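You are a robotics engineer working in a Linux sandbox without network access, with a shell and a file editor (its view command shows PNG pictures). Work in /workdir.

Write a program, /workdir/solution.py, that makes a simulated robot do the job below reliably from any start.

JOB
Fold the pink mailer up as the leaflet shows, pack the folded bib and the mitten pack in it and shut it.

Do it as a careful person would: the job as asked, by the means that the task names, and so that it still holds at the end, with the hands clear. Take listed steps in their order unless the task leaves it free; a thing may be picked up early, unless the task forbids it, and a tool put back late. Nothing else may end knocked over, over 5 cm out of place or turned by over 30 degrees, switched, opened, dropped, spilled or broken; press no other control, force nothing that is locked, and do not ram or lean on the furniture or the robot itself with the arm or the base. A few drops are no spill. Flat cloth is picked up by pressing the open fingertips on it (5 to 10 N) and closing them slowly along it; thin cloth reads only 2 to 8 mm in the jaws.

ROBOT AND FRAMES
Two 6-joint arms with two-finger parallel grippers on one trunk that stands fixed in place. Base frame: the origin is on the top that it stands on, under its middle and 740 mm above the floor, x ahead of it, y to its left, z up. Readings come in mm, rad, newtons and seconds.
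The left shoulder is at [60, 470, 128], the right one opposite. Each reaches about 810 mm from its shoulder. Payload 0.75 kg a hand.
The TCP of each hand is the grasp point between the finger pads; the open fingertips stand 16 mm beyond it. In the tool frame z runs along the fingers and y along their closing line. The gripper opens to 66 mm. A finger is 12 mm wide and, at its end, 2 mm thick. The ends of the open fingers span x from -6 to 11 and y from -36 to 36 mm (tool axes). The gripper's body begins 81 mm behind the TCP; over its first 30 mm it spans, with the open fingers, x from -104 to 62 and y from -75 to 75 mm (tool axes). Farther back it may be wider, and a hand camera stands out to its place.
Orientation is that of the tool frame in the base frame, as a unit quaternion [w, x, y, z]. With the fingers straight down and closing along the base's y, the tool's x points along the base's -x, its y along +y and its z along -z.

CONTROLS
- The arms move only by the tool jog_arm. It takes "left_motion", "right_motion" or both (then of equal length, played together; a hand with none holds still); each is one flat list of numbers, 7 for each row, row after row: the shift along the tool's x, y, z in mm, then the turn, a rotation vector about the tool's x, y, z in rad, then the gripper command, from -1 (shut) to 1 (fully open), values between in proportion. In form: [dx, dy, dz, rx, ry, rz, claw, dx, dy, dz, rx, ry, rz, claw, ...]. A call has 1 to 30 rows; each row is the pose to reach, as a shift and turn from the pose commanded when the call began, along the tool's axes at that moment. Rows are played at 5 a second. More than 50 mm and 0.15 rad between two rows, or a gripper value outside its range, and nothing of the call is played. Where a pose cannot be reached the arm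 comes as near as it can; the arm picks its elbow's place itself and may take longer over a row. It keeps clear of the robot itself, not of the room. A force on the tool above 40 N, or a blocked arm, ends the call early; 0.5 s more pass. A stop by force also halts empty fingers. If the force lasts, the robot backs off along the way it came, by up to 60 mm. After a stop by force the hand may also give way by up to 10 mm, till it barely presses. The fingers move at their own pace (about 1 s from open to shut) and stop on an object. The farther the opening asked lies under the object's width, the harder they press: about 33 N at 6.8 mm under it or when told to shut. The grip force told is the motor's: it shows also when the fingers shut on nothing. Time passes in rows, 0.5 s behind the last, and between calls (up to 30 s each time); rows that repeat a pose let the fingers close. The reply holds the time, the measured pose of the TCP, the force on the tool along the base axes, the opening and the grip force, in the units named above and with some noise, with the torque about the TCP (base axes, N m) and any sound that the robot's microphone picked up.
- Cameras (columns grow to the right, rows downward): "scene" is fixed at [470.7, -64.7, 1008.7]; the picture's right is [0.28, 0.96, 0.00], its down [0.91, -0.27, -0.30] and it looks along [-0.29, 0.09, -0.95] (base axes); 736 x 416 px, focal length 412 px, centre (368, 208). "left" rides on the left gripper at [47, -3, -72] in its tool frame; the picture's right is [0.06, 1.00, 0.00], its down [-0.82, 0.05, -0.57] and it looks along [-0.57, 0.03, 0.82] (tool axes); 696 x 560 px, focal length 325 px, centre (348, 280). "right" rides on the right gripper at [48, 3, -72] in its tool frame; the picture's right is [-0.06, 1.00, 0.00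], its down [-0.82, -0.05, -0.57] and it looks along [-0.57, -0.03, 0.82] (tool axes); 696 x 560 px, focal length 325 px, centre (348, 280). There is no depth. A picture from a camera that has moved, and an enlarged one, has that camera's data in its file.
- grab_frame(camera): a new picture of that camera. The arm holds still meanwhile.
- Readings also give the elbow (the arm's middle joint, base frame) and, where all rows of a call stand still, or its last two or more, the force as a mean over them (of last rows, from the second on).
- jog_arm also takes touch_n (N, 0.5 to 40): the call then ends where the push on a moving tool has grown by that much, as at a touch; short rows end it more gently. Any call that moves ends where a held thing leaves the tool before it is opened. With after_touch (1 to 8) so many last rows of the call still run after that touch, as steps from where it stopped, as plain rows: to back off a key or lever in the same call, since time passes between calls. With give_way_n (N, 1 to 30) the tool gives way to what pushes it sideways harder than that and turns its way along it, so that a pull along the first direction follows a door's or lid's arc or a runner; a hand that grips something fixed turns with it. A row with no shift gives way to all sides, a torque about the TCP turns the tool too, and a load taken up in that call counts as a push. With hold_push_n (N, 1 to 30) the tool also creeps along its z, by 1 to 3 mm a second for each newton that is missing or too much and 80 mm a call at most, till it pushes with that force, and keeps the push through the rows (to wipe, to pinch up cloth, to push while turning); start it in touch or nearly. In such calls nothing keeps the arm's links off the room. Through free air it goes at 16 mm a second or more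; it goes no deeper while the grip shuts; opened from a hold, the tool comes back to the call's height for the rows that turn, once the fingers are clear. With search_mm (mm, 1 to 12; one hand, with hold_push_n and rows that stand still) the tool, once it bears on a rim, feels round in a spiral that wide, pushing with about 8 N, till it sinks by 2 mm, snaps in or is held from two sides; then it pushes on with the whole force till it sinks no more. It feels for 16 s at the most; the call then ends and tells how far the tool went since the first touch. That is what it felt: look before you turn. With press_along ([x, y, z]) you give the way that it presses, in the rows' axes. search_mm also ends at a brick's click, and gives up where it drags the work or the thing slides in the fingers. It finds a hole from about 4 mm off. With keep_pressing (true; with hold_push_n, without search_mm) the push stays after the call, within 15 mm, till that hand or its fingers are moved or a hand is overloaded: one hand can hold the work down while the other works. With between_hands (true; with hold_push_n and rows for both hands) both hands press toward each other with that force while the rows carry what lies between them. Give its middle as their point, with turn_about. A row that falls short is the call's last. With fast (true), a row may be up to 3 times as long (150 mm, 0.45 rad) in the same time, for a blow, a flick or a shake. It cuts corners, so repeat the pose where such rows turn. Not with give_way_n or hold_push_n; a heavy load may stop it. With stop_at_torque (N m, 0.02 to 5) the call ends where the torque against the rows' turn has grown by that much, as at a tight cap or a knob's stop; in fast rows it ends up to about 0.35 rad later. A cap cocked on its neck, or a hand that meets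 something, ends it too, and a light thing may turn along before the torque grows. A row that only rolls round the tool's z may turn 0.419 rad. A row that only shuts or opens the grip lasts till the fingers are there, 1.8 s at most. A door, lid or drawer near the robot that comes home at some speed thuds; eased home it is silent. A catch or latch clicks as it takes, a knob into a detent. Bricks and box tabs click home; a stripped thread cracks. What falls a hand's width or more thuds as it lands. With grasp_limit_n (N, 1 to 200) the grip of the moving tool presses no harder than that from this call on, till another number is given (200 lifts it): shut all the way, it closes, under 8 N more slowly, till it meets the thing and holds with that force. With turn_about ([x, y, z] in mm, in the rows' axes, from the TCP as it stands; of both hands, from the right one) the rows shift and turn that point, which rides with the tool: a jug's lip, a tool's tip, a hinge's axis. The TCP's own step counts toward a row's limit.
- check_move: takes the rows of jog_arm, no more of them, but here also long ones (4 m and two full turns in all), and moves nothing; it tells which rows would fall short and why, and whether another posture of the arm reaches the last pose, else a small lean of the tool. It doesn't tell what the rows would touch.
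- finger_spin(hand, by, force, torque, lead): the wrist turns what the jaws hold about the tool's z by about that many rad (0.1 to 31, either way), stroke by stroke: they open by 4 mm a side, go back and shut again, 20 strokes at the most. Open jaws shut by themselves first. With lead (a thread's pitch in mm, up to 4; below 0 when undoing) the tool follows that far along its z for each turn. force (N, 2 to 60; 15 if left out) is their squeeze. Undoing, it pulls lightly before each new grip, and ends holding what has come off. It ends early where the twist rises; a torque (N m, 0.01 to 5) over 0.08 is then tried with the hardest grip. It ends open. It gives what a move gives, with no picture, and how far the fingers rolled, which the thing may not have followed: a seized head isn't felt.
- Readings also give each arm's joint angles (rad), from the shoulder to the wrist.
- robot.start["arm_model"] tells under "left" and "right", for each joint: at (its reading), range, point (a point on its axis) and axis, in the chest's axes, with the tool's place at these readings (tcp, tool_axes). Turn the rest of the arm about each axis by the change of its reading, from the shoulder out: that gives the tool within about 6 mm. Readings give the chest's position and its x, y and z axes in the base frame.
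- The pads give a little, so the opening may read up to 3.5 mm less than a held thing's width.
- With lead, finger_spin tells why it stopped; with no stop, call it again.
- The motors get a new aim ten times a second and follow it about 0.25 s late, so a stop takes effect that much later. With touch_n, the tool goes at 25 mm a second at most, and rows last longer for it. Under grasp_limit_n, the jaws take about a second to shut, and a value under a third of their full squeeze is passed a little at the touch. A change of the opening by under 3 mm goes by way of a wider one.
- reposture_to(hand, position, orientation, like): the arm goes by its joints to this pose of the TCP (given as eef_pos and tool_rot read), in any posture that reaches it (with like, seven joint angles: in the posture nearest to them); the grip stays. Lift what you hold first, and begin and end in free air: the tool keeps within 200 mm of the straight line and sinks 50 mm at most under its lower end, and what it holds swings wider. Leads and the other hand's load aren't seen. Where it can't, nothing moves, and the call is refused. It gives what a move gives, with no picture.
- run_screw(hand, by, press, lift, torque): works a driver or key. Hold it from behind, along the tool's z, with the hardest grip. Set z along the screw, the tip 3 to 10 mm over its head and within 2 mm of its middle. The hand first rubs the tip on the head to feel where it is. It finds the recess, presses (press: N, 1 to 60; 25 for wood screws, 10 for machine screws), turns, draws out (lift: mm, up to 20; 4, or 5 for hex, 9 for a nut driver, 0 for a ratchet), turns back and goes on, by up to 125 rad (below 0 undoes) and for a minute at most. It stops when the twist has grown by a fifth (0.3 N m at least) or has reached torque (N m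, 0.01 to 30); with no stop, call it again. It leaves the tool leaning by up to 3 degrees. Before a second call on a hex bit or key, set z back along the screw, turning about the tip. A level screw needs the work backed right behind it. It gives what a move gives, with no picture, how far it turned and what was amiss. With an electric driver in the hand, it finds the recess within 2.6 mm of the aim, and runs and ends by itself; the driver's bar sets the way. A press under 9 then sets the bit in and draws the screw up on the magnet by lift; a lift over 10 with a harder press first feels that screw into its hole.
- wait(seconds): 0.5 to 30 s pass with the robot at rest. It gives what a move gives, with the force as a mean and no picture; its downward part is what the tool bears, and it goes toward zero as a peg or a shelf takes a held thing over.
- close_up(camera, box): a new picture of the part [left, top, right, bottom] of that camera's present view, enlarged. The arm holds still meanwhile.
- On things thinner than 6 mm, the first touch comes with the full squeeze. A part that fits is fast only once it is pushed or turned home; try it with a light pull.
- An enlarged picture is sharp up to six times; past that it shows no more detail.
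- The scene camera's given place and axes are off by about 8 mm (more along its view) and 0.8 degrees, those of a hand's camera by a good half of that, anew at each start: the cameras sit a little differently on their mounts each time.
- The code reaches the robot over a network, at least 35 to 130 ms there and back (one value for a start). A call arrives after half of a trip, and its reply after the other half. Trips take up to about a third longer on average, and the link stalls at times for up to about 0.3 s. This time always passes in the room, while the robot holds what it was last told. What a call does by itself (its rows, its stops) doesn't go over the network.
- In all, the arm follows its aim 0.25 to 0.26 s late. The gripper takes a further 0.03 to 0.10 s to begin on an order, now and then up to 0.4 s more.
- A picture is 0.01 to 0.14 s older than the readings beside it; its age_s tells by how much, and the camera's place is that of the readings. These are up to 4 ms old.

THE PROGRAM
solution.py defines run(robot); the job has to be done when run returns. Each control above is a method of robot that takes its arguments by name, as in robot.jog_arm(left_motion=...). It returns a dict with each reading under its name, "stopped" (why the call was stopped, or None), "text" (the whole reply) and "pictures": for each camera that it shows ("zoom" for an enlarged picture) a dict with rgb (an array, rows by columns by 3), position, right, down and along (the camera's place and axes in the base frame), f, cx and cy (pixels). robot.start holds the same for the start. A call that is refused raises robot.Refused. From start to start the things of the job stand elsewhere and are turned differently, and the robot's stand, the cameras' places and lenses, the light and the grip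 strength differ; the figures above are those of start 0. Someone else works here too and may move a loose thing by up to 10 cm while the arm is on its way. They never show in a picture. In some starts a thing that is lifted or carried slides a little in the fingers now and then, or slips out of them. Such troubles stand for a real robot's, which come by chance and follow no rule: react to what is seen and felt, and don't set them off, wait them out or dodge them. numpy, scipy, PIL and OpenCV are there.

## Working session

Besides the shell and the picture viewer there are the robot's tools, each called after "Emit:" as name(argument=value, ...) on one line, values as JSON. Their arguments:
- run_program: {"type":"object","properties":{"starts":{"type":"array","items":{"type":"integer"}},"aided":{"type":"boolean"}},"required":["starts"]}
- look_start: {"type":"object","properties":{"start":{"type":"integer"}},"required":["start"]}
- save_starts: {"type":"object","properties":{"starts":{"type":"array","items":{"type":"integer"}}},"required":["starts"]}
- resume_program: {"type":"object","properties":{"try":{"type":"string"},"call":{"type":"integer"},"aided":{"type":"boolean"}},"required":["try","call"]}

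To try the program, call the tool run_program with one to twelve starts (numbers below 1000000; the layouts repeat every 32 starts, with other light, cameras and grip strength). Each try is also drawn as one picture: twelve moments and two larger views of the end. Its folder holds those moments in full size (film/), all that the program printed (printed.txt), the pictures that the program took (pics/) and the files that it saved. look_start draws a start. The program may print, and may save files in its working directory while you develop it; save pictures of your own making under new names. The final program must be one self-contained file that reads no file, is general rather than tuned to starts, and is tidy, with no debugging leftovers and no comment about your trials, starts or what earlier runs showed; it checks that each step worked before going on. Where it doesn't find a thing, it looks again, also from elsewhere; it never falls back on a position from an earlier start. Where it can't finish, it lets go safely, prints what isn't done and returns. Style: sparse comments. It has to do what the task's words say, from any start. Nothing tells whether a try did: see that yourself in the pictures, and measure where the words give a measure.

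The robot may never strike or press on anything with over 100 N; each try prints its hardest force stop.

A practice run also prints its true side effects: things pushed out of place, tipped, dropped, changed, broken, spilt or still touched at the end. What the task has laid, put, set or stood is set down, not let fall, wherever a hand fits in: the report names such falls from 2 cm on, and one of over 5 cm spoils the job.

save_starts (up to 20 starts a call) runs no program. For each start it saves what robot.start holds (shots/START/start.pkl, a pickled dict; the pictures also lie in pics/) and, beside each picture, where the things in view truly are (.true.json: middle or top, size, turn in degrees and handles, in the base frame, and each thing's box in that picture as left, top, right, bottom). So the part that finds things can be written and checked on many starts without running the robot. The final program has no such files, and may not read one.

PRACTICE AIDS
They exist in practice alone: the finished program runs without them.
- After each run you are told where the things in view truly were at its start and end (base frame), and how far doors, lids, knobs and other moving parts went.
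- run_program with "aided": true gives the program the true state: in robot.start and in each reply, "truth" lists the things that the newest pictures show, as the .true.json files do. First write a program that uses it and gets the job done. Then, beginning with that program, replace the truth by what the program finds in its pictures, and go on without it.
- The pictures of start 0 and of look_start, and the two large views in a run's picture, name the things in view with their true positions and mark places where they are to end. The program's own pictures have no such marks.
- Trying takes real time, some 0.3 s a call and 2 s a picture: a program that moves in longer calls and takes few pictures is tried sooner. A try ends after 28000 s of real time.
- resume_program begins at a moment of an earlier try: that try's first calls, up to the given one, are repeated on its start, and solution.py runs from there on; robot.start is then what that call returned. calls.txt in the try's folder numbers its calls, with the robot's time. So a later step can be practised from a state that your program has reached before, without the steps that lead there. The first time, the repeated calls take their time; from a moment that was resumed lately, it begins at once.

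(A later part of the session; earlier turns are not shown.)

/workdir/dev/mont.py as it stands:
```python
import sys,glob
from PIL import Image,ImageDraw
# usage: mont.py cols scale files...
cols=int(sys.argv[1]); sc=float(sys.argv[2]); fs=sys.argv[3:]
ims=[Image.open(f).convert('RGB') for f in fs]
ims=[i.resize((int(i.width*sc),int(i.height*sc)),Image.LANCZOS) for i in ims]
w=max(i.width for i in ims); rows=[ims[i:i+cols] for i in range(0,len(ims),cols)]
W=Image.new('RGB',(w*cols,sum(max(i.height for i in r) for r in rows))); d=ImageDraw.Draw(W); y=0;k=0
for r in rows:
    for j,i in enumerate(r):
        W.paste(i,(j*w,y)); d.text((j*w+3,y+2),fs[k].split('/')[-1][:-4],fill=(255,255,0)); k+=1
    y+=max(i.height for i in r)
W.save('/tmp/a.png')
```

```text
truly, at the end (base frame, mm): pink mailer middle [232.0, 22.0, 2.0], turned 96.0 degrees; folded bib middle [223.0, 19.0, 12.0], turned -85.0 degrees; pink mailer inside top [228.0, 22.0, 3.0], turned 96.0 degrees; mitten pack middle [222.0, 22.0, 29.0], turned 97.0 degrees; pink mailer right wall top middle [222.0, 107.0, 65.0], turned to 85.2 degrees (shut 90.0, open 0.0); pink mailer right front ear middle [253.0, 110.0, 32.0], turned to 89.9 degrees (shut 90.0, open 0.0); pink mailer right outer wall middle [222.0, 110.0, 33.0], turned to 89.6 degrees (shut 90.0, open 0.0); pink mailer right inner wall middle [223.0, 103.0, 34.0], turned to 94.1 degrees (shut 90.0, open 0.0); pink mailer right lid wing middle [222.0, 97.0, 39.0], turned to 92.2 degrees (shut 90.0, open 0.0); pink mailer left wall top middle [241.0, -63.0, 65.0], turned to 83.8 degrees (shut 90.0, open 0.0); pink mailer left outer wall middle [241.0, -66.0, 33.0], turned to 89.6 degrees (shut 90.0, open 0.0); pink mailer left front ear middle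 [271.0, -59.0, 32.0], turned to 89.5 degrees (shut 90.0, open 0.0); pink mailer left inner wall middle [241.0, -59.0, 34.0], turned to 95.6 degrees (shut 90.0, open 0.0); pink mailer left back ear middle [212.0, -66.0, 31.0], turned to 89.5 degrees (shut 90.0, open 0.0); pink mailer left lid wing middle [239.0, -54.0, 39.0], turned to 92.0 degrees (shut 90.0, open 0.0); pink mailer lid middle [231.0, 22.0, 62.0], turned to 91.3 degrees (shut 90.0, open 0.0)
truly, parts that move: pink mailer right outer wall turns from 90 (shut) to 0 (open) degrees: -0 at the start, -0 to 90.5 on the way, 89.6 at the end; pink mailer right wall top turns from 90 (shut) to 0 (open) degrees: 0 at the start, -0.1 to 85.5 on the way, 85.2 at the end; pink mailer right front ear turns from 90 (shut) to 0 (open) degrees: -0 at the start, -18.3 to 160.9 on the way, 89.9 at the end; pink mailer right inner wall turns from 90 (shut) to 0 (open) degrees: 0 at the start, 0 to 108.5 on the way, 94.1 at the end; pink mailer right back ear turns from 90 (shut) to 0 (open) degrees: 0 at the start, -27.8 to 159.3 on the way, 89.9 at the end; pink mailer front wall turns from 90 (shut) to 0 (open) degrees: 0 at the start, 0 to 144.9 on the way, 89.1 at the end; pink mailer back wall turns from 90 (shut) to 0 (open) degrees: -0 at the start, -2.4 to 148 on the way, 91.2 at the end; pink mailer left wall top turns from 90 (shut) to 0 (open) degrees: 0 at the start, -0.1 to 83.9 on the way, 83.8 at the end
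The mailer is packed and shut.

start 514: the program ran to its end; ended at 1029 s after 431 calls; force stops 0; side effects: none; picture: runs/078_start514/film.png
truly, at the start (base frame, mm): pink mailer middle [265.0, 45.0, 2.0], turned 93.0 degrees; folded bib middle [202.0, -252.0, 9.0], turned 127.0 degrees; pink mailer inside top [261.0, 45.0, 3.0], turned 93.0 degrees; mitten pack middle [50.0, 242.0, 9.0], turned -55.0 degrees; pink mailer left front ear middle [355.0, -58.0, 2.0], turned to -0.0 degrees (shut 90.0, open 0.0); pink mailer left wall top middle [274.0, -109.0, 2.0], turned to 0.0 degrees (shut 90.0, open 0.0); pink mailer left outer wall middle [272.0, -74.0, 2.0], turned to -0.0 degrees (shut 90.0, open 0.0); pink mailer left inner wall middle [276.0, -143.0, 2.0], turned to 0.0 degrees (shut 90.0, open 0.0); pink mailer front wall middle [350.0, 50.0, 2.0], turned to 0.0 degrees (shut 90.0, open 0.0); pink mailer left back ear middle [187.0, -68.0, 2.0], turned to 0.0 degrees (shut 90.0, open 0.0); pink mailer right wall top middle [257.0, 200.0, 2.0], turned to 0.0 degrees (shut 90.0, open 0.0); pink mailer right outer wall middle [258.0, 165.0, 2.0], turned to -0.0 degrees (shut 90.0, open 0.0); pink mailer right inner wall middle [255.0, 234.0, 2.0], turned to 0.0 degrees (shut 90.0, open 0.0); pink mailer right front ear middle [343.0, 159.0, 2.0], turned to -0.0 degrees (shut 90.0, open 0.0); pink mailer back wall middle [180.0, 40.0, 2.0], turned to -0.0 degrees (shut 90.0, open 0.0); pink mailer right back ear middle [175.0, 149.0, 2.0], turned to 0.0 degrees (shut 90.0, open 0.0)
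truly, at the end (base frame, mm): pink mailer middle [233.0, 33.0, 2.0], turned 97.0 degrees; folded bib middle [225.0, 29.0, 12.0], turned 96.0 degrees; pink mailer inside top [229.0, 32.0, 3.0], turned 97.0 degrees; mitten pack middle [223.0, 30.0, 29.0], turned -83.0 degrees; pink mailer right wall top middle [222.0, 117.0, 65.0], turned to 83.8 degrees (shut 90.0, open 0.0); pink mailer right front ear middle [252.0, 121.0, 32.0], turned to 89.5 degrees (shut 90.0, open 0.0); pink mailer right outer wall middle [222.0, 120.0, 33.0], turned to 89.6 degrees (shut 90.0, open 0.0); pink mailer right inner wall middle [222.0, 113.0, 34.0], turned to 95.5 degrees (shut 90.0, open 0.0); pink mailer right lid wing middle [222.0, 107.0, 39.0], turned to 95.1 degrees (shut 90.0, open 0.0); pink mailer left wall top middle [244.0, -52.0, 65.0], turned to 83.7 degrees (shut 90.0, open 0.0); pink mailer left outer wall middle [244.0, -55.0, 33.0], turned to 89.6 degrees (shut 90.0, open 0.0); pink mailer left front ear middle [274.0, -48.0, 32.0], turned to 89.5 degrees (shut 90.0, open 0.0); pink mailer left back ear middle [214.0, -56.0, 31.0], turned to 89.5 degrees (shut 90.0, open 0.0); pink mailer left inner wall middle [243.0, -48.0, 34.0], turned to 95.6 degrees (shut 90.0, open 0.0); pink mailer left lid wing middle [241.0, -43.0, 39.0], turned to 92.6 degrees (shut 90.0, open 0.0); pink mailer lid middle [233.0, 33.0, 62.0], turned to 91.3 degrees (shut 90.0, open 0.0)
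truly, parts that move: pink mailer left front ear turns from 90 (shut) to 0 (open) degrees: -0 at the start, -19 to 161.7 on the way, 89.5 at the end; pink mailer left wall top turns from 90 (shut) to 0 (open) degrees: 0 at the start, 0 to 84.2 on the way, 83.7 at the end; pink mailer left outer wall turns from 90 (shut) to 0 (open) degrees: -0 at the start, -0.1 to 90.5 on the way, 89.6 at the end; pink mailer left inner wall turns from 90 (shut) to 0 (open) degrees: 0 at the start, 0 to 104.9 on the way, 95.6 at the end; pink mailer front wall turns from 90 (shut) to 0 (open) degrees: 0 at the start, 0 to 145.1 on the way, 89.1 at the end; pink mailer left back ear turns from 90 (shut) to 0 (open) degrees: 0 at the start, -27.8 to 161.3 on the way, 89.5 at the end; pink mailer right wall top turns from 90 (shut) to 0 (open) degrees: 0 at the start, -0.1 to 84.1 on the way, 83.8 at the end; pink mailer right outer wall turns from 90 (shut) to 0 (open) degrees: -0 at the start, -0 to 90.5 on the way, 89.6 at the end
The mailer is packed and shut.

start 515: the program ran to its end; ended at 899 s after 375 calls; force stops 0; side effects: none; picture: runs/078_start515/film.png
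truly, at the start (base frame, mm): pink mailer middle [238.0, 10.0, 2.0], turned 94.0 degrees; folded bib middle [68.0, -264.0, 9.0], turned -169.0 degrees; pink mailer inside top [234.0, 9.0, 3.0], turned 94.0 degrees; mitten pack middle [58.0, 320.0, 9.0], turned 35.0 degrees; pink mailer left outer wall middle [247.0, -110.0, 2.0], turned to -0.0 degrees (shut 90.0, open 0.0); pink mailer left wall top middle [249.0, -145.0, 2.0], turned to 0.0 degrees (shut 90.0, open 0.0); pink mailer left inner wall middle [252.0, -179.0, 2.0], turned to 0.0 degrees (shut 90.0, open 0.0); pink mailer left front ear middle [330.0, -92.0, 2.0], turned to -0.0 degrees (shut 90.0, open 0.0); pink mailer right front ear middle [313.0, 124.0, 2.0], turned to -0.0 degrees (shut 90.0, open 0.0); pink mailer left back ear middle [162.0, -105.0, 2.0], turned to 0.0 degrees (shut 90.0, open 0.0); pink mailer front wall middle [323.0, 16.0, 2.0], turned to 0.0 degrees (shut 90.0, open 0.0); pink mailer right wall top middle [226.0, 164.0, 2.0], turned to 0.0 degrees (shut 90.0, open 0.0); pink mailer right inner wall middle [223.0, 198.0, 2.0], turned to 0.0 degrees (shut 90.0, open 0.0); pink mailer right outer wall middle [229.0, 129.0, 2.0], turned to -0.0 degrees (shut 90.0, open 0.0); pink mailer back wall middle [152.0, 3.0, 2.0], turned to -0.0 degrees (shut 90.0, open 0.0); pink mailer left lid wing middle [76.0, -103.0, 2.0], turned to 0.0 degrees (shut 90.0, open 0.0)
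truly, at the end (base frame, mm): pink mailer middle [210.0, 2.0, 2.0], turned 95.0 degrees; folded bib middle [223.0, -454.0, 9.0], turned -1.0 degrees; pink mailer inside top [206.0, 1.0, 3.0], turned 95.0 degrees; mitten pack middle [228.0, 451.0, 9.0], turned 178.0 degrees; pink mailer left inner wall middle [223.0, -151.0, 78.0], turned to 1.4 degrees (shut 90.0, open 0.0); pink mailer left lid wing middle [151.0, -104.0, 116.0], turned to 1.0 degrees (shut 90.0, open 0.0); pink mailer right lid wing middle [134.0, 95.0, 116.0], turned to 1.1 degrees (shut 90.0, open 0.0); pink mailer right wall top middle [202.0, 86.0, 65.0], turned to 83.2 degrees (shut 90.0, open 0.0); pink mailer left outer wall middle [219.0, -107.0, 25.0], turned to 48.7 degrees (shut 90.0, open 0.0); pink mailer right outer wall middle [202.0, 90.0, 33.0], turned to 89.6 degrees (shut 90.0, open 0.0); pink mailer right inner wall middle [203.0, 83.0, 34.0], turned to 96.1 degrees (shut 90.0, open 0.0); pink mailer left front ear middle [247.0, -80.0, 32.0], turned to 91.9 degrees (shut 90.0, open 0.0); pink mailer left back ear middle [183.0, -84.0, 34.0], turned to 94.5 degrees (shut 90.0, open 0.0); pink mailer right back ear middle [168.0, 83.0, 34.0], turned to 89.6 degrees (shut 90.0, open 0.0); pink mailer tuck flap middle [132.0, -5.0, 196.0], turned to 0.0 degrees (shut 90.0, open 0.0); pink mailer lid middle [142.0, -4.0, 116.0], turned to -0.2 degrees (shut 90.0, open 0.0)
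truly, parts that move: pink mailer left outer wall turns from 90 (shut) to 0 (open) degrees: -0 at the start, -0 to 88.3 on the way, 48.7 at the end; pink mailer left wall top turns from 90 (shut) to 0 (open) degrees: 0 at the start, 0 to 6.6 on the way, 1.4 at the end; pink mailer left inner wall turns from 90 (shut) to 0 (open) degrees: 0 at the start, -0.1 to 5.6 on the way, 1.4 at the end; pink mailer left front ear turns from 90 (shut) to 0 (open) degrees: -0 at the start, -24.8 to 159.6 on the way, 91.9 at the end; pink mailer right front ear turns from 90 (shut) to 0 (open) degrees: -0 at the start, -29.7 to 159 on the way, 89.5 at the end; pink mailer left back ear turns from 90 (shut) to 0 (open) degrees: 0 at the start, -33.7 to 161.8 on the way, 94.5 at the end; pink mailer front wall turns from 90 (shut) to 0 (open) degrees: 0 at the start, 0 to 147.3 on the way, 90.2 at the end; pink mailer right wall top turns from 90 (shut) to 0 (open) degrees: 0 at the start, 0 to 83.3 on the way, 83.2 at the end
lock the right side: the side wall stayed down
lock the right side: the side wall stayed down
lock the right side: the side wall stayed down
lock the right side: the side wall stayed down
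lock the right side: the side wall stayed down
Not done: lock the right side, pack the bib, pack the mitten pack, crease the flap and the left wing, crease the flap and the right wing, shut the lid

start 516: the program ran to its end; ended at 1028 s after 433 calls; force stops 0; side effects: none; picture: runs/078_start516/film.png
truly, at the start (base frame, mm): pink mailer middle [192.0, -13.0, 2.0], turned 92.0 degrees; folded bib middle [209.0, -343.0, 9.0], turned 83.0 degrees; pink mailer inside top [188.0, -13.0, 3.0], turned 92.0 degrees; mitten pack middle [262.0, 398.0, 9.0], turned 37.0 degrees; pink mailer right front ear middle [272.0, 99.0, 2.0], turned to -0.0 degrees (shut 90.0, open 0.0); pink mailer left front ear middle [280.0, -119.0, 2.0], turned to -0.0 degrees (shut 90.0, open 0.0); pink mailer right outer wall middle [188.0, 107.0, 2.0], turned to -0.0 degrees (shut 90.0, open 0.0); pink mailer front wall middle [277.0, -10.0, 2.0], turned to 0.0 degrees (shut 90.0, open 0.0); pink mailer left inner wall middle [199.0, -202.0, 2.0], turned to 0.0 degrees (shut 90.0, open 0.0); pink mailer left wall top middle [198.0, -168.0, 2.0], turned to 0.0 degrees (shut 90.0, open 0.0); pink mailer left outer wall middle [197.0, -133.0, 2.0], turned to -0.0 degrees (shut 90.0, open 0.0); pink mailer right back ear middle [104.0, 92.0, 2.0], turned to 0.0 degrees (shut 90.0, open 0.0); pink mailer left back ear middle [112.0, -125.0, 2.0], turned to 0.0 degrees (shut 90.0, open 0.0); pink mailer back wall middle [107.0, -17.0, 2.0], turned to -0.0 degrees (shut 90.0, open 0.0); pink mailer right lid wing middle [19.0, 80.0, 2.0], turned to 0.0 degrees (shut 90.0, open 0.0); pink mailer lid middle [23.0, -20.0, 2.0], turned to -0.0 degrees (shut 90.0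, open 0.0)
truly, at the end (base frame, mm): pink mailer middle [237.0, 22.0, 2.0], turned 97.0 degrees; folded bib middle [227.0, 19.0, 12.0], turned 96.0 degrees; pink mailer inside top [233.0, 21.0, 3.0], turned 97.0 degrees; mitten pack middle [226.0, 24.0, 29.0], turned -83.0 degrees; pink mailer right wall top middle [227.0, 106.0, 65.0], turned to 84.8 degrees (shut 90.0, open 0.0); pink mailer right front ear middle [258.0, 110.0, 32.0], turned to 89.5 degrees (shut 90.0, open 0.0); pink mailer right outer wall middle [227.0, 110.0, 33.0], turned to 89.6 degrees (shut 90.0, open 0.0); pink mailer right inner wall middle [228.0, 102.0, 34.0], turned to 94.5 degrees (shut 90.0, open 0.0); pink mailer right lid wing middle [227.0, 97.0, 39.0], turned to 92.2 degrees (shut 90.0, open 0.0); pink mailer left wall top middle [247.0, -63.0, 65.0], turned to 83.6 degrees (shut 90.0, open 0.0); pink mailer left outer wall middle [248.0, -66.0, 33.0], turned to 89.6 degrees (shut 90.0, open 0.0); pink mailer left inner wall middle [247.0, -59.0, 34.0], turned to 95.7 degrees (shut 90.0, open 0.0); pink mailer left back ear middle [218.0, -66.0, 31.0], turned to 89.5 degrees (shut 90.0, open 0.0); pink mailer left lid wing middle [245.0, -54.0, 39.0], turned to 92.7 degrees (shut 90.0, open 0.0); pink mailer lid middle [237.0, 22.0, 62.0], turned to 91.3 degrees (shut 90.0, open 0.0); pink mailer front wall middle [292.0, 28.0, 33.0], turned to 89.1 degrees (shut 90.0, open 0.0)
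truly, parts that move: pink mailer right front ear turns from 90 (shut) to 0 (open) degrees: -0 at the start, -24.7 to 159.3 on the way, 89.5 at the end; pink mailer left front ear turns from 90 (shut) to 0 (open) degrees: -0 at the start, -30.1 to 160.3 on the way, 89.5 at the end; pink mailer right outer wall turns from 90 (shut) to 0 (open) degrees: -0 at the start, -0 to 90.4 on the way, 89.6 at the end; pink mailer front wall turns from 90 (shut) to 0 (open) degrees: 0 at the start, 0 to 147.3 on the way, 89.1 at the end; pink mailer left inner wall turns from 90 (shut) to 0 (open) degrees: 0 at the start, 0 to 108.4 on the way, 95.7 at the end; pink mailer left wall top turns from 90 (shut) to 0 (open) degrees: 0 at the start, 0 to 83.9 on the way, 83.6 at the end; pink mailer left outer wall turns from 90 (shut) to 0 (open) degrees: -0 at the start, -0.1 to 90.5 on the way, 89.6 at the end; pink mailer right back ear turns from 90 (shut) to 0 (open) degrees: 0 at the start, -32.4 to 160 on the way, 89.5 at the end
The mailer is packed and shut.

start 517: the program ran to its end; ended at 1085 s after 462 calls; force stops 0; side effects: none; picture: runs/078_start517/film.png
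truly, at the start (base frame, mm): pink mailer middle [201.0, 48.0, 2.0], turned 120.0 degrees; folded bib middle [50.0, -289.0, 9.0], turned -80.0 degrees; pink mailer inside top [198.0, 46.0, 3.0], turned 120.0 degrees; mitten pack middle [41.0, 321.0, 9.0], turned 176.0 degrees; pink mailer left inner wall middle [296.0, -115.0, 2.0], turned to 0.0 degrees (shut 90.0, open 0.0); pink mailer left wall top middle [279.0, -85.0, 2.0], turned to 0.0 degrees (shut 90.0, open 0.0); pink mailer left front ear middle [329.0, -3.0, 2.0], turned to -0.0 degrees (shut 90.0, open 0.0); pink mailer left outer wall middle [262.0, -55.0, 2.0], turned to -0.0 degrees (shut 90.0, open 0.0); pink mailer left back ear middle [183.0, -88.0, 2.0], turned to 0.0 degrees (shut 90.0, open 0.0); pink mailer front wall middle [275.0, 91.0, 2.0], turned to 0.0 degrees (shut 90.0, open 0.0); pink mailer back wall middle [127.0, 5.0, 2.0], turned to -0.0 degrees (shut 90.0, open 0.0); pink mailer left lid wing middle [105.0, -123.0, 2.0], turned to 0.0 degrees (shut 90.0, open 0.0); pink mailer right front ear middle [219.0, 185.0, 2.0], turned to -0.0 degrees (shut 90.0, open 0.0); pink mailer lid middle [55.0, -37.0, 2.0], turned to -0.0 degrees (shut 90.0, open 0.0); pink mailer right outer wall middle [141.0, 152.0, 2.0], turned to -0.0 degrees (shut 90.0, open 0.0); pink mailer right wall top middle [123.0, 182.0, 2.0], turned to 0.0 degrees (shut 90.0, open 0.0)
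truly, at the end (base frame, mm): pink mailer middle [239.0, 21.0, 2.0], turned 97.0 degrees; folded bib middle [230.0, 16.0, 12.0], turned -83.0 degrees; pink mailer inside top [235.0, 21.0, 3.0], turned 97.0 degrees; mitten pack middle [230.0, 21.0, 29.0], turned 97.0 degrees; pink mailer right wall top middle [229.0, 106.0, 65.0], turned to 86.2 degrees (shut 90.0, open 0.0); pink mailer right front ear middle [259.0, 109.0, 32.0], turned to 89.9 degrees (shut 90.0, open 0.0); pink mailer right outer wall middle [228.0, 109.0, 33.0], turned to 89.6 degrees (shut 90.0, open 0.0); pink mailer right inner wall middle [229.0, 102.0, 34.0], turned to 93.1 degrees (shut 90.0, open 0.0); pink mailer right lid wing middle [229.0, 96.0, 39.0], turned to 92.7 degrees (shut 90.0, open 0.0); pink mailer left wall top middle [249.0, -64.0, 65.0], turned to 82.9 degrees (shut 90.0, open 0.0); pink mailer left outer wall middle [250.0, -67.0, 33.0], turned to 89.6 degrees (shut 90.0, open 0.0); pink mailer left front ear middle [280.0, -60.0, 32.0], turned to 89.5 degrees (shut 90.0, open 0.0); pink mailer left inner wall middle [249.0, -60.0, 34.0], turned to 96.4 degrees (shut 90.0, open 0.0); pink mailer left back ear middle [220.0, -67.0, 31.0], turned to 89.5 degrees (shut 90.0, open 0.0); pink mailer left lid wing middle [247.0, -54.0, 39.0], turned to 94.9 degrees (shut 90.0, open 0.0); pink mailer lid middle [239.0, 21.0, 62.0], turned to 91.2 degrees (shut 90.0, open 0.0)
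truly, parts that move: pink mailer left inner wall turns from 90 (shut) to 0 (open) degrees: 0 at the start, -0.1 to 109.9 on the way, 96.4 at the end; pink mailer left wall top turns from 90 (shut) to 0 (open) degrees: 0 at the start, 0 to 83.4 on the way, 82.9 at the end; pink mailer left front ear turns from 90 (shut) to 0 (open) degrees: -0 at the start, -18.2 to 159.7 on the way, 89.5 at the end; pink mailer left outer wall turns from 90 (shut) to 0 (open) degrees: -0 at the start, -0 to 90.4 on the way, 89.6 at the end; pink mailer left back ear turns from 90 (shut) to 0 (open) degrees: 0 at the start, -27.8 to 161.5 on the way, 89.5 at the end; pink mailer front wall turns from 90 (shut) to 0 (open) degrees: 0 at the start, -0.2 to 144.8 on the way, 89.1 at the end; pink mailer back wall turns from 90 (shut) to 0 (open) degrees: -0 at the start, -0.9 to 147.8 on the way, 91.2 at the end; pink mailer left lid wing turns from 90 (shut) to 0 (open) degrees: 0 at the start, 0 to 162.8 on the way, 94.9 at the end
The mailer is packed and shut.

start 518: the program ran to its end; ended at 1044 s after 438 calls; force stops 0; side effects: none; picture: runs/078_start518/film.png
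truly, at the start (base frame, mm): pink mailer middle [193.0, -96.0, 2.0], turned 124.0 degrees; folded bib middle [203.0, -415.0, 9.0], turned 168.0 degrees; pink mailer inside top [190.0, -98.0, 3.0], turned 124.0 degrees; mitten pack middle [155.0, 290.0, 9.0], turned 89.0 degrees; pink mailer front wall middle [263.0, -48.0, 2.0], turned to 0.0 degrees (shut 90.0, open 0.0); pink mailer right front ear middle [201.0, 42.0, 2.0], turned to -0.0 degrees (shut 90.0, open 0.0); pink mailer left front ear middle [324.0, -138.0, 2.0], turned to -0.0 degrees (shut 90.0, open 0.0); pink mailer right outer wall middle [125.0, 3.0, 2.0], turned to -0.0 degrees (shut 90.0, open 0.0); pink mailer right wall top middle [105.0, 32.0, 2.0], turned to 0.0 degrees (shut 90.0, open 0.0); pink mailer right inner wall middle [86.0, 60.0, 2.0], turned to 0.0 degrees (shut 90.0, open 0.0); pink mailer left outer wall middle [261.0, -195.0, 2.0], turned to -0.0 degrees (shut 90.0, open 0.0); pink mailer back wall middle [122.0, -144.0, 2.0], turned to -0.0 degrees (shut 90.0, open 0.0); pink mailer right back ear middle [62.0, -54.0, 2.0], turned to 0.0 degrees (shut 90.0, open 0.0); pink mailer left wall top middle [281.0, -223.0, 2.0], turned to 0.0 degrees (shut 90.0, open 0.0); pink mailer left inner wall middle [300.0, -252.0, 2.0], turned to 0.0 degrees (shut 90.0, open 0.0); pink mailer left back ear middle [185.0, -233.0, 2.0], turned to 0.0 degrees (shut 90.0, open 0.0)
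truly, at the end (base frame, mm): pink mailer middle [233.0, 23.0, 2.0], turned 97.0 degrees; folded bib middle [223.0, 20.0, 12.0], turned -84.0 degrees; pink mailer inside top [229.0, 22.0, 3.0], turned 97.0 degrees; mitten pack middle [225.0, 22.0, 29.0], turned 97.0 degrees; pink mailer right wall top middle [222.0, 107.0, 65.0], turned to 84.8 degrees (shut 90.0, open 0.0); pink mailer right front ear middle [253.0, 111.0, 32.0], turned to 89.5 degrees (shut 90.0, open 0.0); pink mailer right outer wall middle [222.0, 111.0, 33.0], turned to 89.6 degrees (shut 90.0, open 0.0); pink mailer right inner wall middle [223.0, 103.0, 34.0], turned to 94.5 degrees (shut 90.0, open 0.0); pink mailer right lid wing middle [223.0, 97.0, 39.0], turned to 93.9 degrees (shut 90.0, open 0.0); pink mailer left wall top middle [243.0, -62.0, 65.0], turned to 83.5 degrees (shut 90.0, open 0.0); pink mailer left outer wall middle [244.0, -65.0, 33.0], turned to 89.6 degrees (shut 90.0, open 0.0); pink mailer left front ear middle [274.0, -58.0, 32.0], turned to 89.5 degrees (shut 90.0, open 0.0); pink mailer left inner wall middle [243.0, -58.0, 34.0], turned to 95.8 degrees (shut 90.0, open 0.0); pink mailer left back ear middle [214.0, -65.0, 31.0], turned to 89.5 degrees (shut 90.0, open 0.0); pink mailer left lid wing middle [241.0, -52.0, 39.0], turned to 94.0 degrees (shut 90.0, open 0.0); pink mailer lid middle [233.0, 23.0, 62.0], turned to 91.3 degrees (shut 90.0, open 0.0)
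truly, parts that move: pink mailer front wall turns from 90 (shut) to 0 (open) degrees: 0 at the start, 0 to 144.3 on the way, 89.1 at the end; pink mailer right front ear turns from 90 (shut) to 0 (open) degrees: -0 at the start, -25.3 to 157.6 on the way, 89.5 at the end; pink mailer left front ear turns from 90 (shut) to 0 (open) degrees: -0 at the start, -17 to 158.6 on the way, 89.5 at the end; pink mailer right outer wall turns from 90 (shut) to 0 (open) degrees: -0 at the start, -0 to 90.5 on the way, 89.6 at the end; pink mailer right wall top turns from 90 (shut) to 0 (open) degrees: 0 at the start, 0 to 85.4 on the way, 84.8 at the end; pink mailer right inner wall turns from 90 (shut) to 0 (open) degrees: 0 at the start, 0 to 110.2 on the way, 94.5 at the end; pink mailer left outer wall turns from 90 (shut) to 0 (open) degrees: -0 at the start, -0 to 90.5 on the way, 89.6 at the end; pink mailer back wall turns from 90 (shut) to 0 (open) degrees: -0 at the start, -1.4 to 147.4 on the way, 91.2 at the end
The mailer is packed and shut.

start 519: the program ran to its end; ended at 1064 s after 435 calls; force stops 0; side effects: none; picture: runs/078_start519/film.png
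truly, at the start (base frame, mm): pink mailer middle [219.0, -74.0, 2.0], turned 71.0 degrees; folded bib middle [219.0, -421.0, 9.0], turned 17.0 degrees; pink mailer inside top [216.0, -73.0, 3.0], turned 71.0 degrees; mitten pack middle [94.0, 300.0, 9.0], turned -83.0 degrees; pink mailer right front ear middle [335.0, 1.0, 2.0], turned to -0.0 degrees (shut 90.0, open 0.0); pink mailer right wall top middle [270.0, 72.0, 2.0], turned to 0.0 degrees (shut 90.0, open 0.0); pink mailer right inner wall middle [282.0, 105.0, 2.0], turned to 0.0 degrees (shut 90.0, open 0.0); pink mailer right outer wall middle [259.0, 39.0, 2.0], turned to -0.0 degrees (shut 90.0, open 0.0); pink mailer front wall middle [300.0, -102.0, 2.0], turned to 0.0 degrees (shut 90.0, open 0.0); pink mailer right back ear middle [176.0, 56.0, 2.0], turned to 0.0 degrees (shut 90.0, open 0.0); pink mailer left front ear middle [263.0, -204.0, 2.0], turned to -0.0 degrees (shut 90.0, open 0.0); pink mailer back wall middle [139.0, -46.0, 2.0], turned to -0.0 degrees (shut 90.0, open 0.0); pink mailer left outer wall middle [180.0, -187.0, 2.0], turned to -0.0 degrees (shut 90.0, open 0.0); pink mailer left wall top middle [168.0, -220.0, 2.0], turned to 0.0 degrees (shut 90.0, open 0.0); pink mailer right lid wing middle [92.0, 77.0, 2.0], turned to 0.0 degrees (shut 90.0, open 0.0); pink mailer left inner wall middle [157.0, -252.0, 2.0], turned to 0.0 degrees (shut 90.0, open 0.0)
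truly, at the end (base frame, mm): pink mailer middle [235.0, 25.0, 2.0], turned 96.0 degrees; folded bib middle [227.0, 21.0, 12.0], turned 96.0 degrees; pink mailer inside top [231.0, 24.0, 3.0], turned 96.0 degrees; mitten pack middle [225.0, 24.0, 29.0], turned -84.0 degrees; pink mailer right wall top middle [226.0, 109.0, 65.0], turned to 84.0 degrees (shut 90.0, open 0.0); pink mailer right front ear middle [256.0, 112.0, 32.0], turned to 89.5 degrees (shut 90.0, open 0.0); pink mailer right outer wall middle [225.0, 113.0, 33.0], turned to 89.6 degrees (shut 90.0, open 0.0); pink mailer right inner wall middle [226.0, 105.0, 34.0], turned to 95.3 degrees (shut 90.0, open 0.0); pink mailer right lid wing middle [226.0, 99.0, 39.0], turned to 94.6 degrees (shut 90.0, open 0.0); pink mailer left wall top middle [244.0, -60.0, 65.0], turned to 83.3 degrees (shut 90.0, open 0.0); pink mailer left outer wall middle [245.0, -63.0, 33.0], turned to 89.6 degrees (shut 90.0, open 0.0); pink mailer left front ear middle [275.0, -57.0, 32.0], turned to 89.5 degrees (shut 90.0, open 0.0); pink mailer left inner wall middle [244.0, -56.0, 34.0], turned to 96.0 degrees (shut 90.0, open 0.0); pink mailer left back ear middle [215.0, -63.0, 31.0], turned to 89.5 degrees (shut 90.0, open 0.0); pink mailer left lid wing middle [242.0, -50.0, 39.0], turned to 94.5 degrees (shut 90.0, open 0.0); pink mailer lid middle [235.0, 24.0, 62.0], turned to 91.3 degrees (shut 90.0, open 0.0)
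truly, parts that move: pink mailer right front ear turns from 90 (shut) to 0 (open) degrees: -0 at the start, -19 to 158.5 on the way, 89.5 at the end; pink mailer right wall top turns from 90 (shut) to 0 (open) degrees: 0 at the start, 0 to 84.2 on the way, 84 at the end; pink mailer right inner wall turns from 90 (shut) to 0 (open) degrees: 0 at the start, -0.1 to 108.2 on the way, 95.3 at the end; pink mailer right outer wall turns from 90 (shut) to 0 (open) degrees: -0 at the start, -0 to 90.5 on the way, 89.6 at the end; pink mailer front wall turns from 90 (shut) to 0 (open) degrees: 0 at the start, 0 to 145.1 on the way, 89.1 at the end; pink mailer right back ear turns from 90 (shut) to 0 (open) degrees: 0 at the start, -27.8 to 161.6 on the way, 89.5 at the end; pink mailer left front ear turns from 90 (shut) to 0 (open) degrees: -0 at the start, -26 to 162 on the way, 89.5 at the end; pink mailer back wall turns from 90 (shut) to 0 (open) degrees: -0 at the start, -2.2 to 148.2 on the way, 91.2 at the end
The mailer is packed and shut.
```

```bash
cd /workdir && mkdir -p dev/bak78 && cp src/*.py dev/bak78/ && ls runs/078_start515 runs/078_start515/pics | head -120; grep -n "close_up\|grab_frame" runs/078_start515/calls.txt | tail -30 | cut -c1-160
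```

```text
runs/078_start515:
calls.txt
film
film.png
pics
printed.txt
solution.py

runs/078_start515/pics:
000_left.json
000_left.png
000_right.json
000_right.png
000_scene.json
000_scene.png
004_scene.json
004_scene.png
005_zoom.json
005_zoom.png
008_left.json
008_left.png
010_left.json
010_left.png
013_left.json
013_left.png
017_left.json
017_left.png
020_left.json
020_left.png
022_left.json
022_left.png
025_left.json
025_left.png
027_left.json
027_left.png
032_right.json
032_right.png
034_right.json
034_right.png
037_right.json
037_right.png
039_right.json
039_right.png
042_right.json
042_right.png
044_right.json
044_right.png
047_right.json
047_right.png
049_right.json
049_right.png
052_zoom.json
052_zoom.png
055_zoom.json
055_zoom.png
058_scene.json
058_scene.png
060_scene.json
060_scene.png
063_right.json
063_right.png
066_right.json
066_right.png
069_scene.json
069_scene.png
070_right.json
070_right.png
073_scene.json
073_scene.png
076_right.json
076_right.png
079_right.json
079_right.png
096_left.json
096_left.png
099_left.json
099_left.png
110_zoom.json
110_zoom.png
111_zoom.json
111_zoom.png
117_zoom.json
117_zoom.png
129_zoom.json
129_zoom.png
162_zoom.json
162_zoom.png
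163_zoom.json
163_zoom.png
170_zoom.json
170_zoom.png
200_zoom.json
200_zoom.png
201_zoom.json
201_zoom.png
208_zoom.json
208_zoom.png
220_zoom.json
220_zoom.png
243_zoom.json
243_zoom.png
249_zoom.json
249_zoom.png
261_zoom.json
261_zoom.png
283_zoom.json
283_zoom.png
289_zoom.json
289_zoom.png
297_zoom.json
297_zoom.png
323_zoom.json
323_zoom.png
329_zoom.json
329_zoom.png
337_zoom.json
337_zoom.png
343_zoom.json
343_zoom.png
350_zoom.json
106:106 197.0 s close_up
134:134 266.1 s close_up
135:135 266.4 s close_up
141:141 280.2 s close_up
168:168 376.3 s close_up
169:169 376.7 s close_up
175:175 390.8 s close_up
186:186 418.7 s close_up
206:206 473.9 s close_up
212:212 487.5 s close_up
223:223 515.0 s close_up
243:243 569.8 s close_up
249:249 583.4 s close_up
256:256 603.1 s close_up
280:280 663.8 s close_up
286:286 676.3 s close_up
293:293 696.0 s close_up
299:299 710.6 s close_up
305:305 723.5 s close_up
312:312 743.0 s close_up
318:318 757.6 s close_up
324:324 770.5 s close_up
331:331 790.1 s close_up
337:337 804.6 s close_up
343:343 817.7 s close_up
350:350 837.4 s close_up
356:356 852.0 s close_up
362:362 864.9 s close_up
369:369 884.4 s close_up
375:375 899.1 s close_up
```

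```bash
cd /workdir && cat src/e_look.py
```

```text
# ---------------------------------------------------------------- seeing the mailer

CREASES = [name for name in panels(defaultdict(float)) if name != "base"]
LAYERS = {name: vec(*[[(x, y, HINGE + z, 1) for x, y in outline] for z in (-SKIN, 0, SKIN)])
          for name, (_, outline) in panels(defaultdict(float)).items()}
MIDDLES = {name: layers[1].mean(0) for name, layers in LAYERS.items()}
STATE = ["x", "y", "yaw"] + CREASES
STEPS = vec(4, 4, 2, *[4 if name in ("back", "lid") else 8 for name in CREASES])
LEAST = vec(*[-2 if name.split()[-1] in ("front", "back", "outer", "top", "inner") else -np.inf for name in STATE])
# The creases of each part, and the angles to try them from.
PARTS = {"front": (["front"], [0, 20, 40, 60, 84]), "back": (["back"], [0, 20, 40, 60, 86]),
         "flap": (["flap"], [0, 30, 58]),
         "lid": (["lid", "flap"], [(0, 58), (20, 62), (35, 68), (50, 68), (62, 68),
                                   (62, 110), (75, 103), (80, 50), (90, 90)]),
         **{f"{hand} {part}": ([f"{hand} {part}"], [-10, 15, 40, 65, 92])
            for hand in HANDS for part in ("front ear", "back ear", "wing")},
         **{f"{hand} side": ([f"{hand} {part}" for part in ("outer", "top", "inner")],
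                             [(0, 0, 0), (0, 0, 25), (20, 0, 0), (45, 0, 0),
                              (48, 45, 10), (48, 54, 40), (48, 46, 64), (90, 86, 94)])
            for hand in HANDS}}


def climb(score, x, steps, rounds):
    """Raise a score by trying ever smaller steps."""
    x, best = np.array(x, float), score(x)
    for scale in 0.5 ** np.arange(rounds):
        for _ in range(8):
            before = best
            for step in steps * scale:
                for trial in (x + step, x - step):
                    value = score(trial)
                    if value > best:
                        x, best = trial, value
                        break
            if best < before + 0.05:
                break
    return x, best


class Evidence:
    """What a picture tells, pixel by pixel, for the card's faces and for its dashed cut edges."""

    def __init__(self, picture, camera, middle, grain):
        per_mm = picture["f"] / apply(inv(camera), middle)[2]
        scale = 1 / (per_mm * grain)
        f, cx, cy = picture["f"], picture["cx"] - 0.5 / scale, picture["cy"] - 0.5 / scale
        lens = vec((f, 0, cx), (0, f, cy), (0, 0, 1 / scale))
        self.eye, self.projection, self.area = camera[:3, 3], lens @ inv(camera)[:3], grain ** 2 / 100

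        rgb = cv2.GaussianBlur(picture["rgb"].astype("f4"), (0, 0), 0.8)
        pink = np.clip((pinkness(rgb) - 0.035) / 0.04, 0, 1)
        light = np.percentile(rgb[..., 0][pink > 0.5], 90) if pink.max() > 0.5 else 200
        ground = ((rgb[..., 0] - rgb[..., 2]) / (rgb.sum(2) + 40) > 0.11) | (rgb[..., 1] > 0.55 * light)
        grey, window = picture["rgb"][..., 1].astype("f4"), np.ones((max(3, int(4 * per_mm) | 1),) * 2)
        spots = [cv2.blur(cv2.morphologyEx(grey, kind, window), window.shape)
                 for kind in (cv2.MORPH_TOPHAT, cv2.MORPH_BLACKHAT)]
        dashed = np.clip((np.minimum(*spots) / light - 0.025) / 0.06, 0, 1) * cv2.dilate(pink, window, iterations=2)
        face = (pink - (1 - pink) * ground) * (1 - dashed)
        self.face, dashed = (cv2.resize(v.astype("f4"), None, fx=scale, fy=scale, interpolation=cv2.INTER_AREA)
                             for v in (face, dashed))
        self.edge = 3 * cv2.GaussianBlur(dashed, (0, 0), 1.0)

    def outlines(self, x):
        """Each panel's distance, and the pixels of its far face, its middle and its near face."""
        base = flat(*x[:3])
        for name, (T, _) in panels(dict(zip(CREASES, x[3:]))).items():
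            T = base @ T
            uv, way = LAYERS[name] @ (self.projection @ T).T, self.eye - T[:3] @ MIDDLES[name]
            yield way @ way, (uv[..., :2] / uv[..., 2:])[::1 if way @ T[:3, 2] > 0 else -1]

    def draw(self, x):
        """The mailer's faces as 1 and its cut edges as 2."""
        canvas = np.zeros(self.face.shape, "u1")
        for _, layers in sorted(self.outlines(x), key=lambda part: -part[0]):
            for value, polygon in zip((2, 2, 1), (layers * 8 + 0.5).astype("i4")):
                cv2.fillPoly(canvas, [polygon], value, shift=3)
        return canvas

    def score(self, x, edges=1):
        """The area in square centimetres that bears out such a mailer, less that which speaks against it."""
        canvas = self.draw(x)
        return self.area * (cv2.copyTo(self.face, canvas).sum() + edges * cv2.copyTo(self.edge, canvas & 2).sum())

    def agreement(self, x):
        """Pink under the mailer, against that with the pink beside it and the ground at its rim."""
        covered, window = np.minimum(self.draw(x), 1), np.ones((25, 25))
        pink, rim = self.face > 0.5, covered > cv2.erode(covered, window)
        return (pink * covered).sum() / ((pink * cv2.dilate(covered, window)).sum() + (rim & (self.face < -0.5)).sum() + 1)

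    def steps(self, x, free):
        """Changes of each free number alone, and with the creases making up for it in the picture."""
        def corners(x):
            return np.concatenate([layers[1] for _, layers in self.outlines(x)]).ravel()

        plain, coupled = np.diag(STEPS)[free], []
        J = vec(*[corners(x + step) - corners(x) for step in plain]).T
        for i in range(len(free)):
            rest = [k for k in range(3, len(free)) if k != i]
            made_up = np.linalg.solve(J[:, rest].T @ J[:, rest] + 6 * np.eye(len(rest)), J[:, rest].T @ J[:, i])
            if np.linalg.norm(made_up) > 0.2:
                coupled.append(plain[i] - made_up @ plain[rest])
        return vec(*plain, *coupled)


def fit_mailer(picture, camera, expected, doubts, held):
    """Pose and crease angles as listed in STATE, and the share of the seen area that bears them out."""
    coarse, fine = (Evidence(picture, camera, (*expected[:2], 30), grain) for grain in (2.0, 1.0))
    loose = {name for part in doubts for name in PARTS[part][0]}
    angles = dict(zip(STATE, expected))
    loose.update(end for end in ENDS.values() if angles[end] > 20 and angles["left outer" if end == "front" else "lid"] < 20)
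    free = [i for i, name in enumerate(STATE) if i < 3 or name in loose]

    def judged(evidence, edges=1):
        def score(x):
            off = ((x - expected) / STEPS) ** 2
            doubt = 0.6 * np.log1p(off / 1.7).sum() + 0.5 * held * off[:3].sum() + 99 * (x < LEAST).any()
            return evidence.score(x, edges) - doubt
        return score

    shifts = np.zeros((5, len(STATE)))
    shifts[:, :3] = vec((20, 0, 0), (0, 20, 0), (0, 0, 8), (14, 0, 6), (14, 0, -6)) @ rot(Z, expected[2]).T
    x, _ = climb(judged(coarse, 0), expected, shifts, 5)
    x, best = climb(judged(coarse), x, coarse.steps(x, free), 2)
    for part in doubts:
        own = [STATE.index(name) for name in PARTS[part][0]]
        for guess in PARTS[part][1]:
            trial = x.copy()
            trial[own] = guess
            if abs(trial - x).max() > 12 and judged(coarse)(trial) > best - 25:
                rival = climb(judged(coarse), trial, np.diag(STEPS)[own + [0, 1, 2]], 2)
                x, best = max((x, best), rival, key=lambda fit: fit[1])
    x, _ = climb(judged(fine), x, fine.steps(x, free), 4)
    return x, fine.agreement(x)


def lid_gap(picture, camera):
    """Height of the dark wedge between the right wall's rim and a lid that stands ajar; camera in the mailer's axes."""
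    grid = vec(*[[(x, -77, z) for z in np.arange(52, 82, 0.5)] for x in range(22, 36)])
    light = np.percentile(sample(picture["rgb"][..., 0], pixels(picture, apply(inv(camera), grid))), 70, axis=0) + 1
    return 0.5 * (light < 0.75 * np.maximum.accumulate(light)).sum()


def look(job, *doubts, hand=None):
    """Bring up to date the mailer's pose and the angles of the given parts; tells how far it has moved."""
    before, held = job.base, any(arm.push.any() for arm in job.rig.arms.values())
    expected = np.r_[before[:2, 3], yaw_of(before), [job.angles[name] for name in CREASES]]
    for margin in (30, 60, 60, 160):
        x, agreement = fit_mailer(*(job.view(hand) if hand else job.close_view(margin)), expected, doubts, held or bool(hand))
        settled = (abs(x - expected)[:3] < (8, 8, 4)).all() and (held or agreement > 0.9)
        expected[:3], job.base = x[:3], before if hand else flat(*x[:3])
        if settled:
            break
    job.angles.update(zip(CREASES, x[3:])); looked(job, before, expected, doubts, agreement)
    return apart(before, job.base)[0]
```

View /workdir/runs/078_start515/film.png

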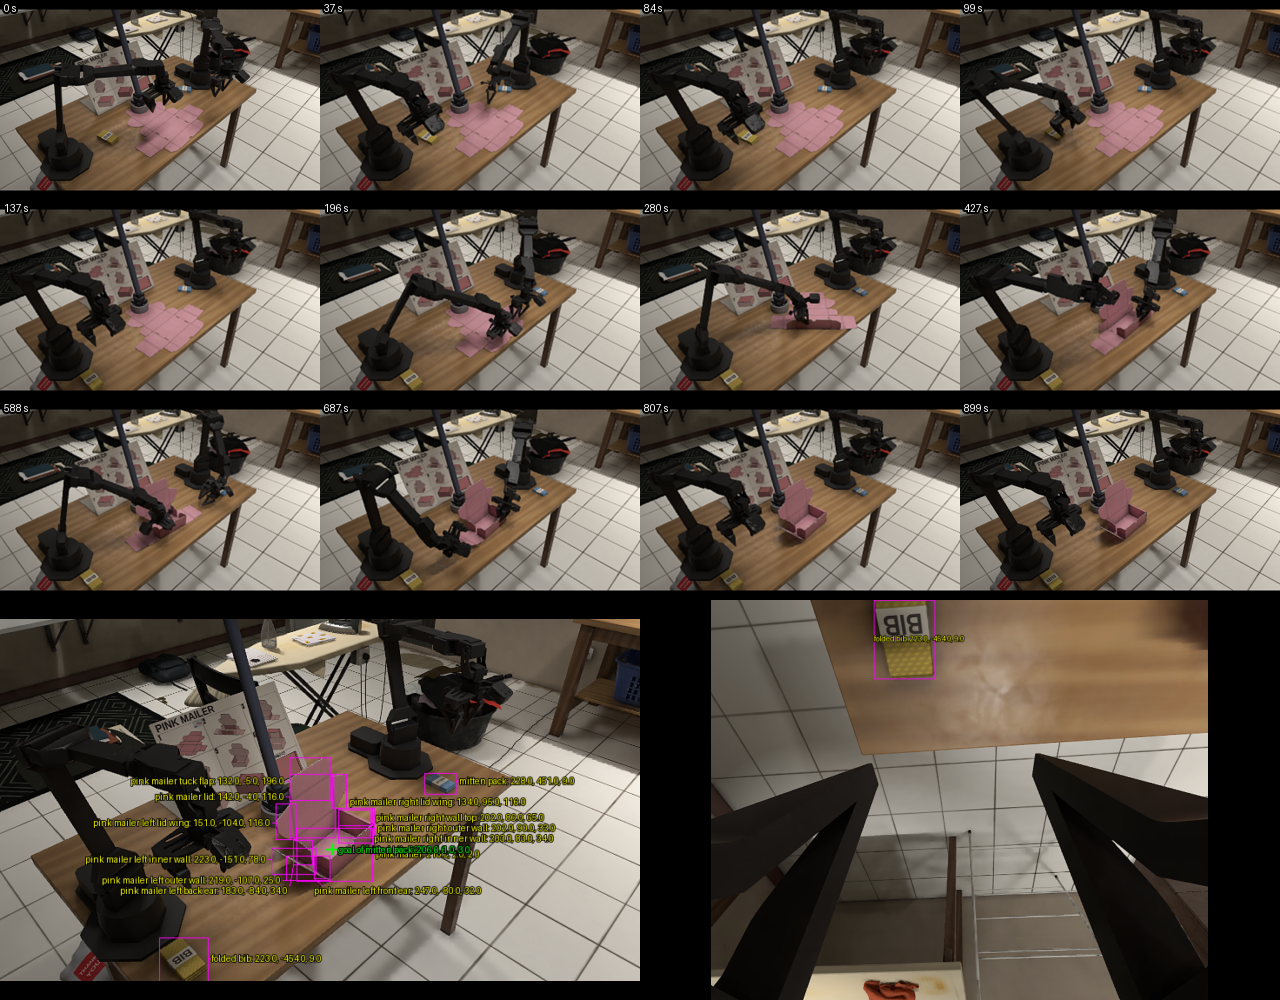

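```bash
cd /workdir && ls runs/078_start515/pics/*zoom.png | tail -18; P=runs/078_start515/pics; python3 dev/mont.py 3 0.7 $P/297_zoom.png $P/323_zoom.png $P/329_zoom.png $P/337_zoom.png $P/343_zoom.png $P/350_zoom.png; ls dev; cat dev/full.py
```

```text
runs/078_start515/pics/289_zoom.png
runs/078_start515/pics/297_zoom.png
runs/078_start515/pics/323_zoom.png
runs/078_start515/pics/329_zoom.png
runs/078_start515/pics/337_zoom.png
runs/078_start515/pics/343_zoom.png
runs/078_start515/pics/350_zoom.png
runs/078_start515/pics/357_zoom.png
runs/078_start515/pics/363_zoom.png
runs/078_start515/pics/370_zoom.png
runs/078_start515/pics/377_zoom.png
runs/078_start515/pics/383_zoom.png
runs/078_start515/pics/390_zoom.png
runs/078_start515/pics/397_zoom.png
runs/078_start515/pics/404_zoom.png
runs/078_start515/pics/410_zoom.png
runs/078_start515/pics/417_zoom.png
runs/078_start515/pics/424_zoom.png
b_arm_old.py
bak57
bak58
bak63
bak66
bak68
bak73
bak74
bak78
c1.py
c2.py
c3.py
c4.py
c5.py
c6.py
c7.py
clear.py
dbg.py
dry.py
dry2.py
dry3.py
e1.py
e10.py
e11.py
e12.py
e13.py
e14.py
e15.py
e16.py
e17.py
e18.py
e19.py
e2.py
e20.py
e21.py
e22.py
e23.py
e24.py
e25.py
e26.py
e27.py
e28.py
e29.py
e3.py
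e30.py
e31.py
e4.py
e5.py
e6.py
e7.py
e8.py
e9.py
ed.py
f_fold_old.py
f_fold_v2.py
final.py
final68.py
final73.py
final74.py
final78.py
full.py
g1.py
g2.py
g3.py
g4.py
g5.py
geo.py
items1.py
items2.py
items3.py
items4.py
items5.py
k1.py
k2.py
k3.py
k4.py
k5.py
k6.py
layouts.pkl
lg.sh
lib.py
lib2.py
lib3.py
lk.py
load.py
mk.sh
mont.py
o2.py
o3.py
o4.py
o5.py
ortho.py
p1.py
pr.sh
r1.py
res_007_start2.pkl
res_007_start6.pkl
s1.py
s2.py
s4.pkl
src_v3
t1.png
t1.py
t2.png
t2.py
t3.py
t4.py
v1.py
v2.py
v3.py
v4.py
v5.py
vis.py
x1.py
x10.py
x2.py
x3.py
x4.py
x5.py
x6.py
x7.py
x8.py
x9.py
def run(robot):
    main(begin(robot))
```

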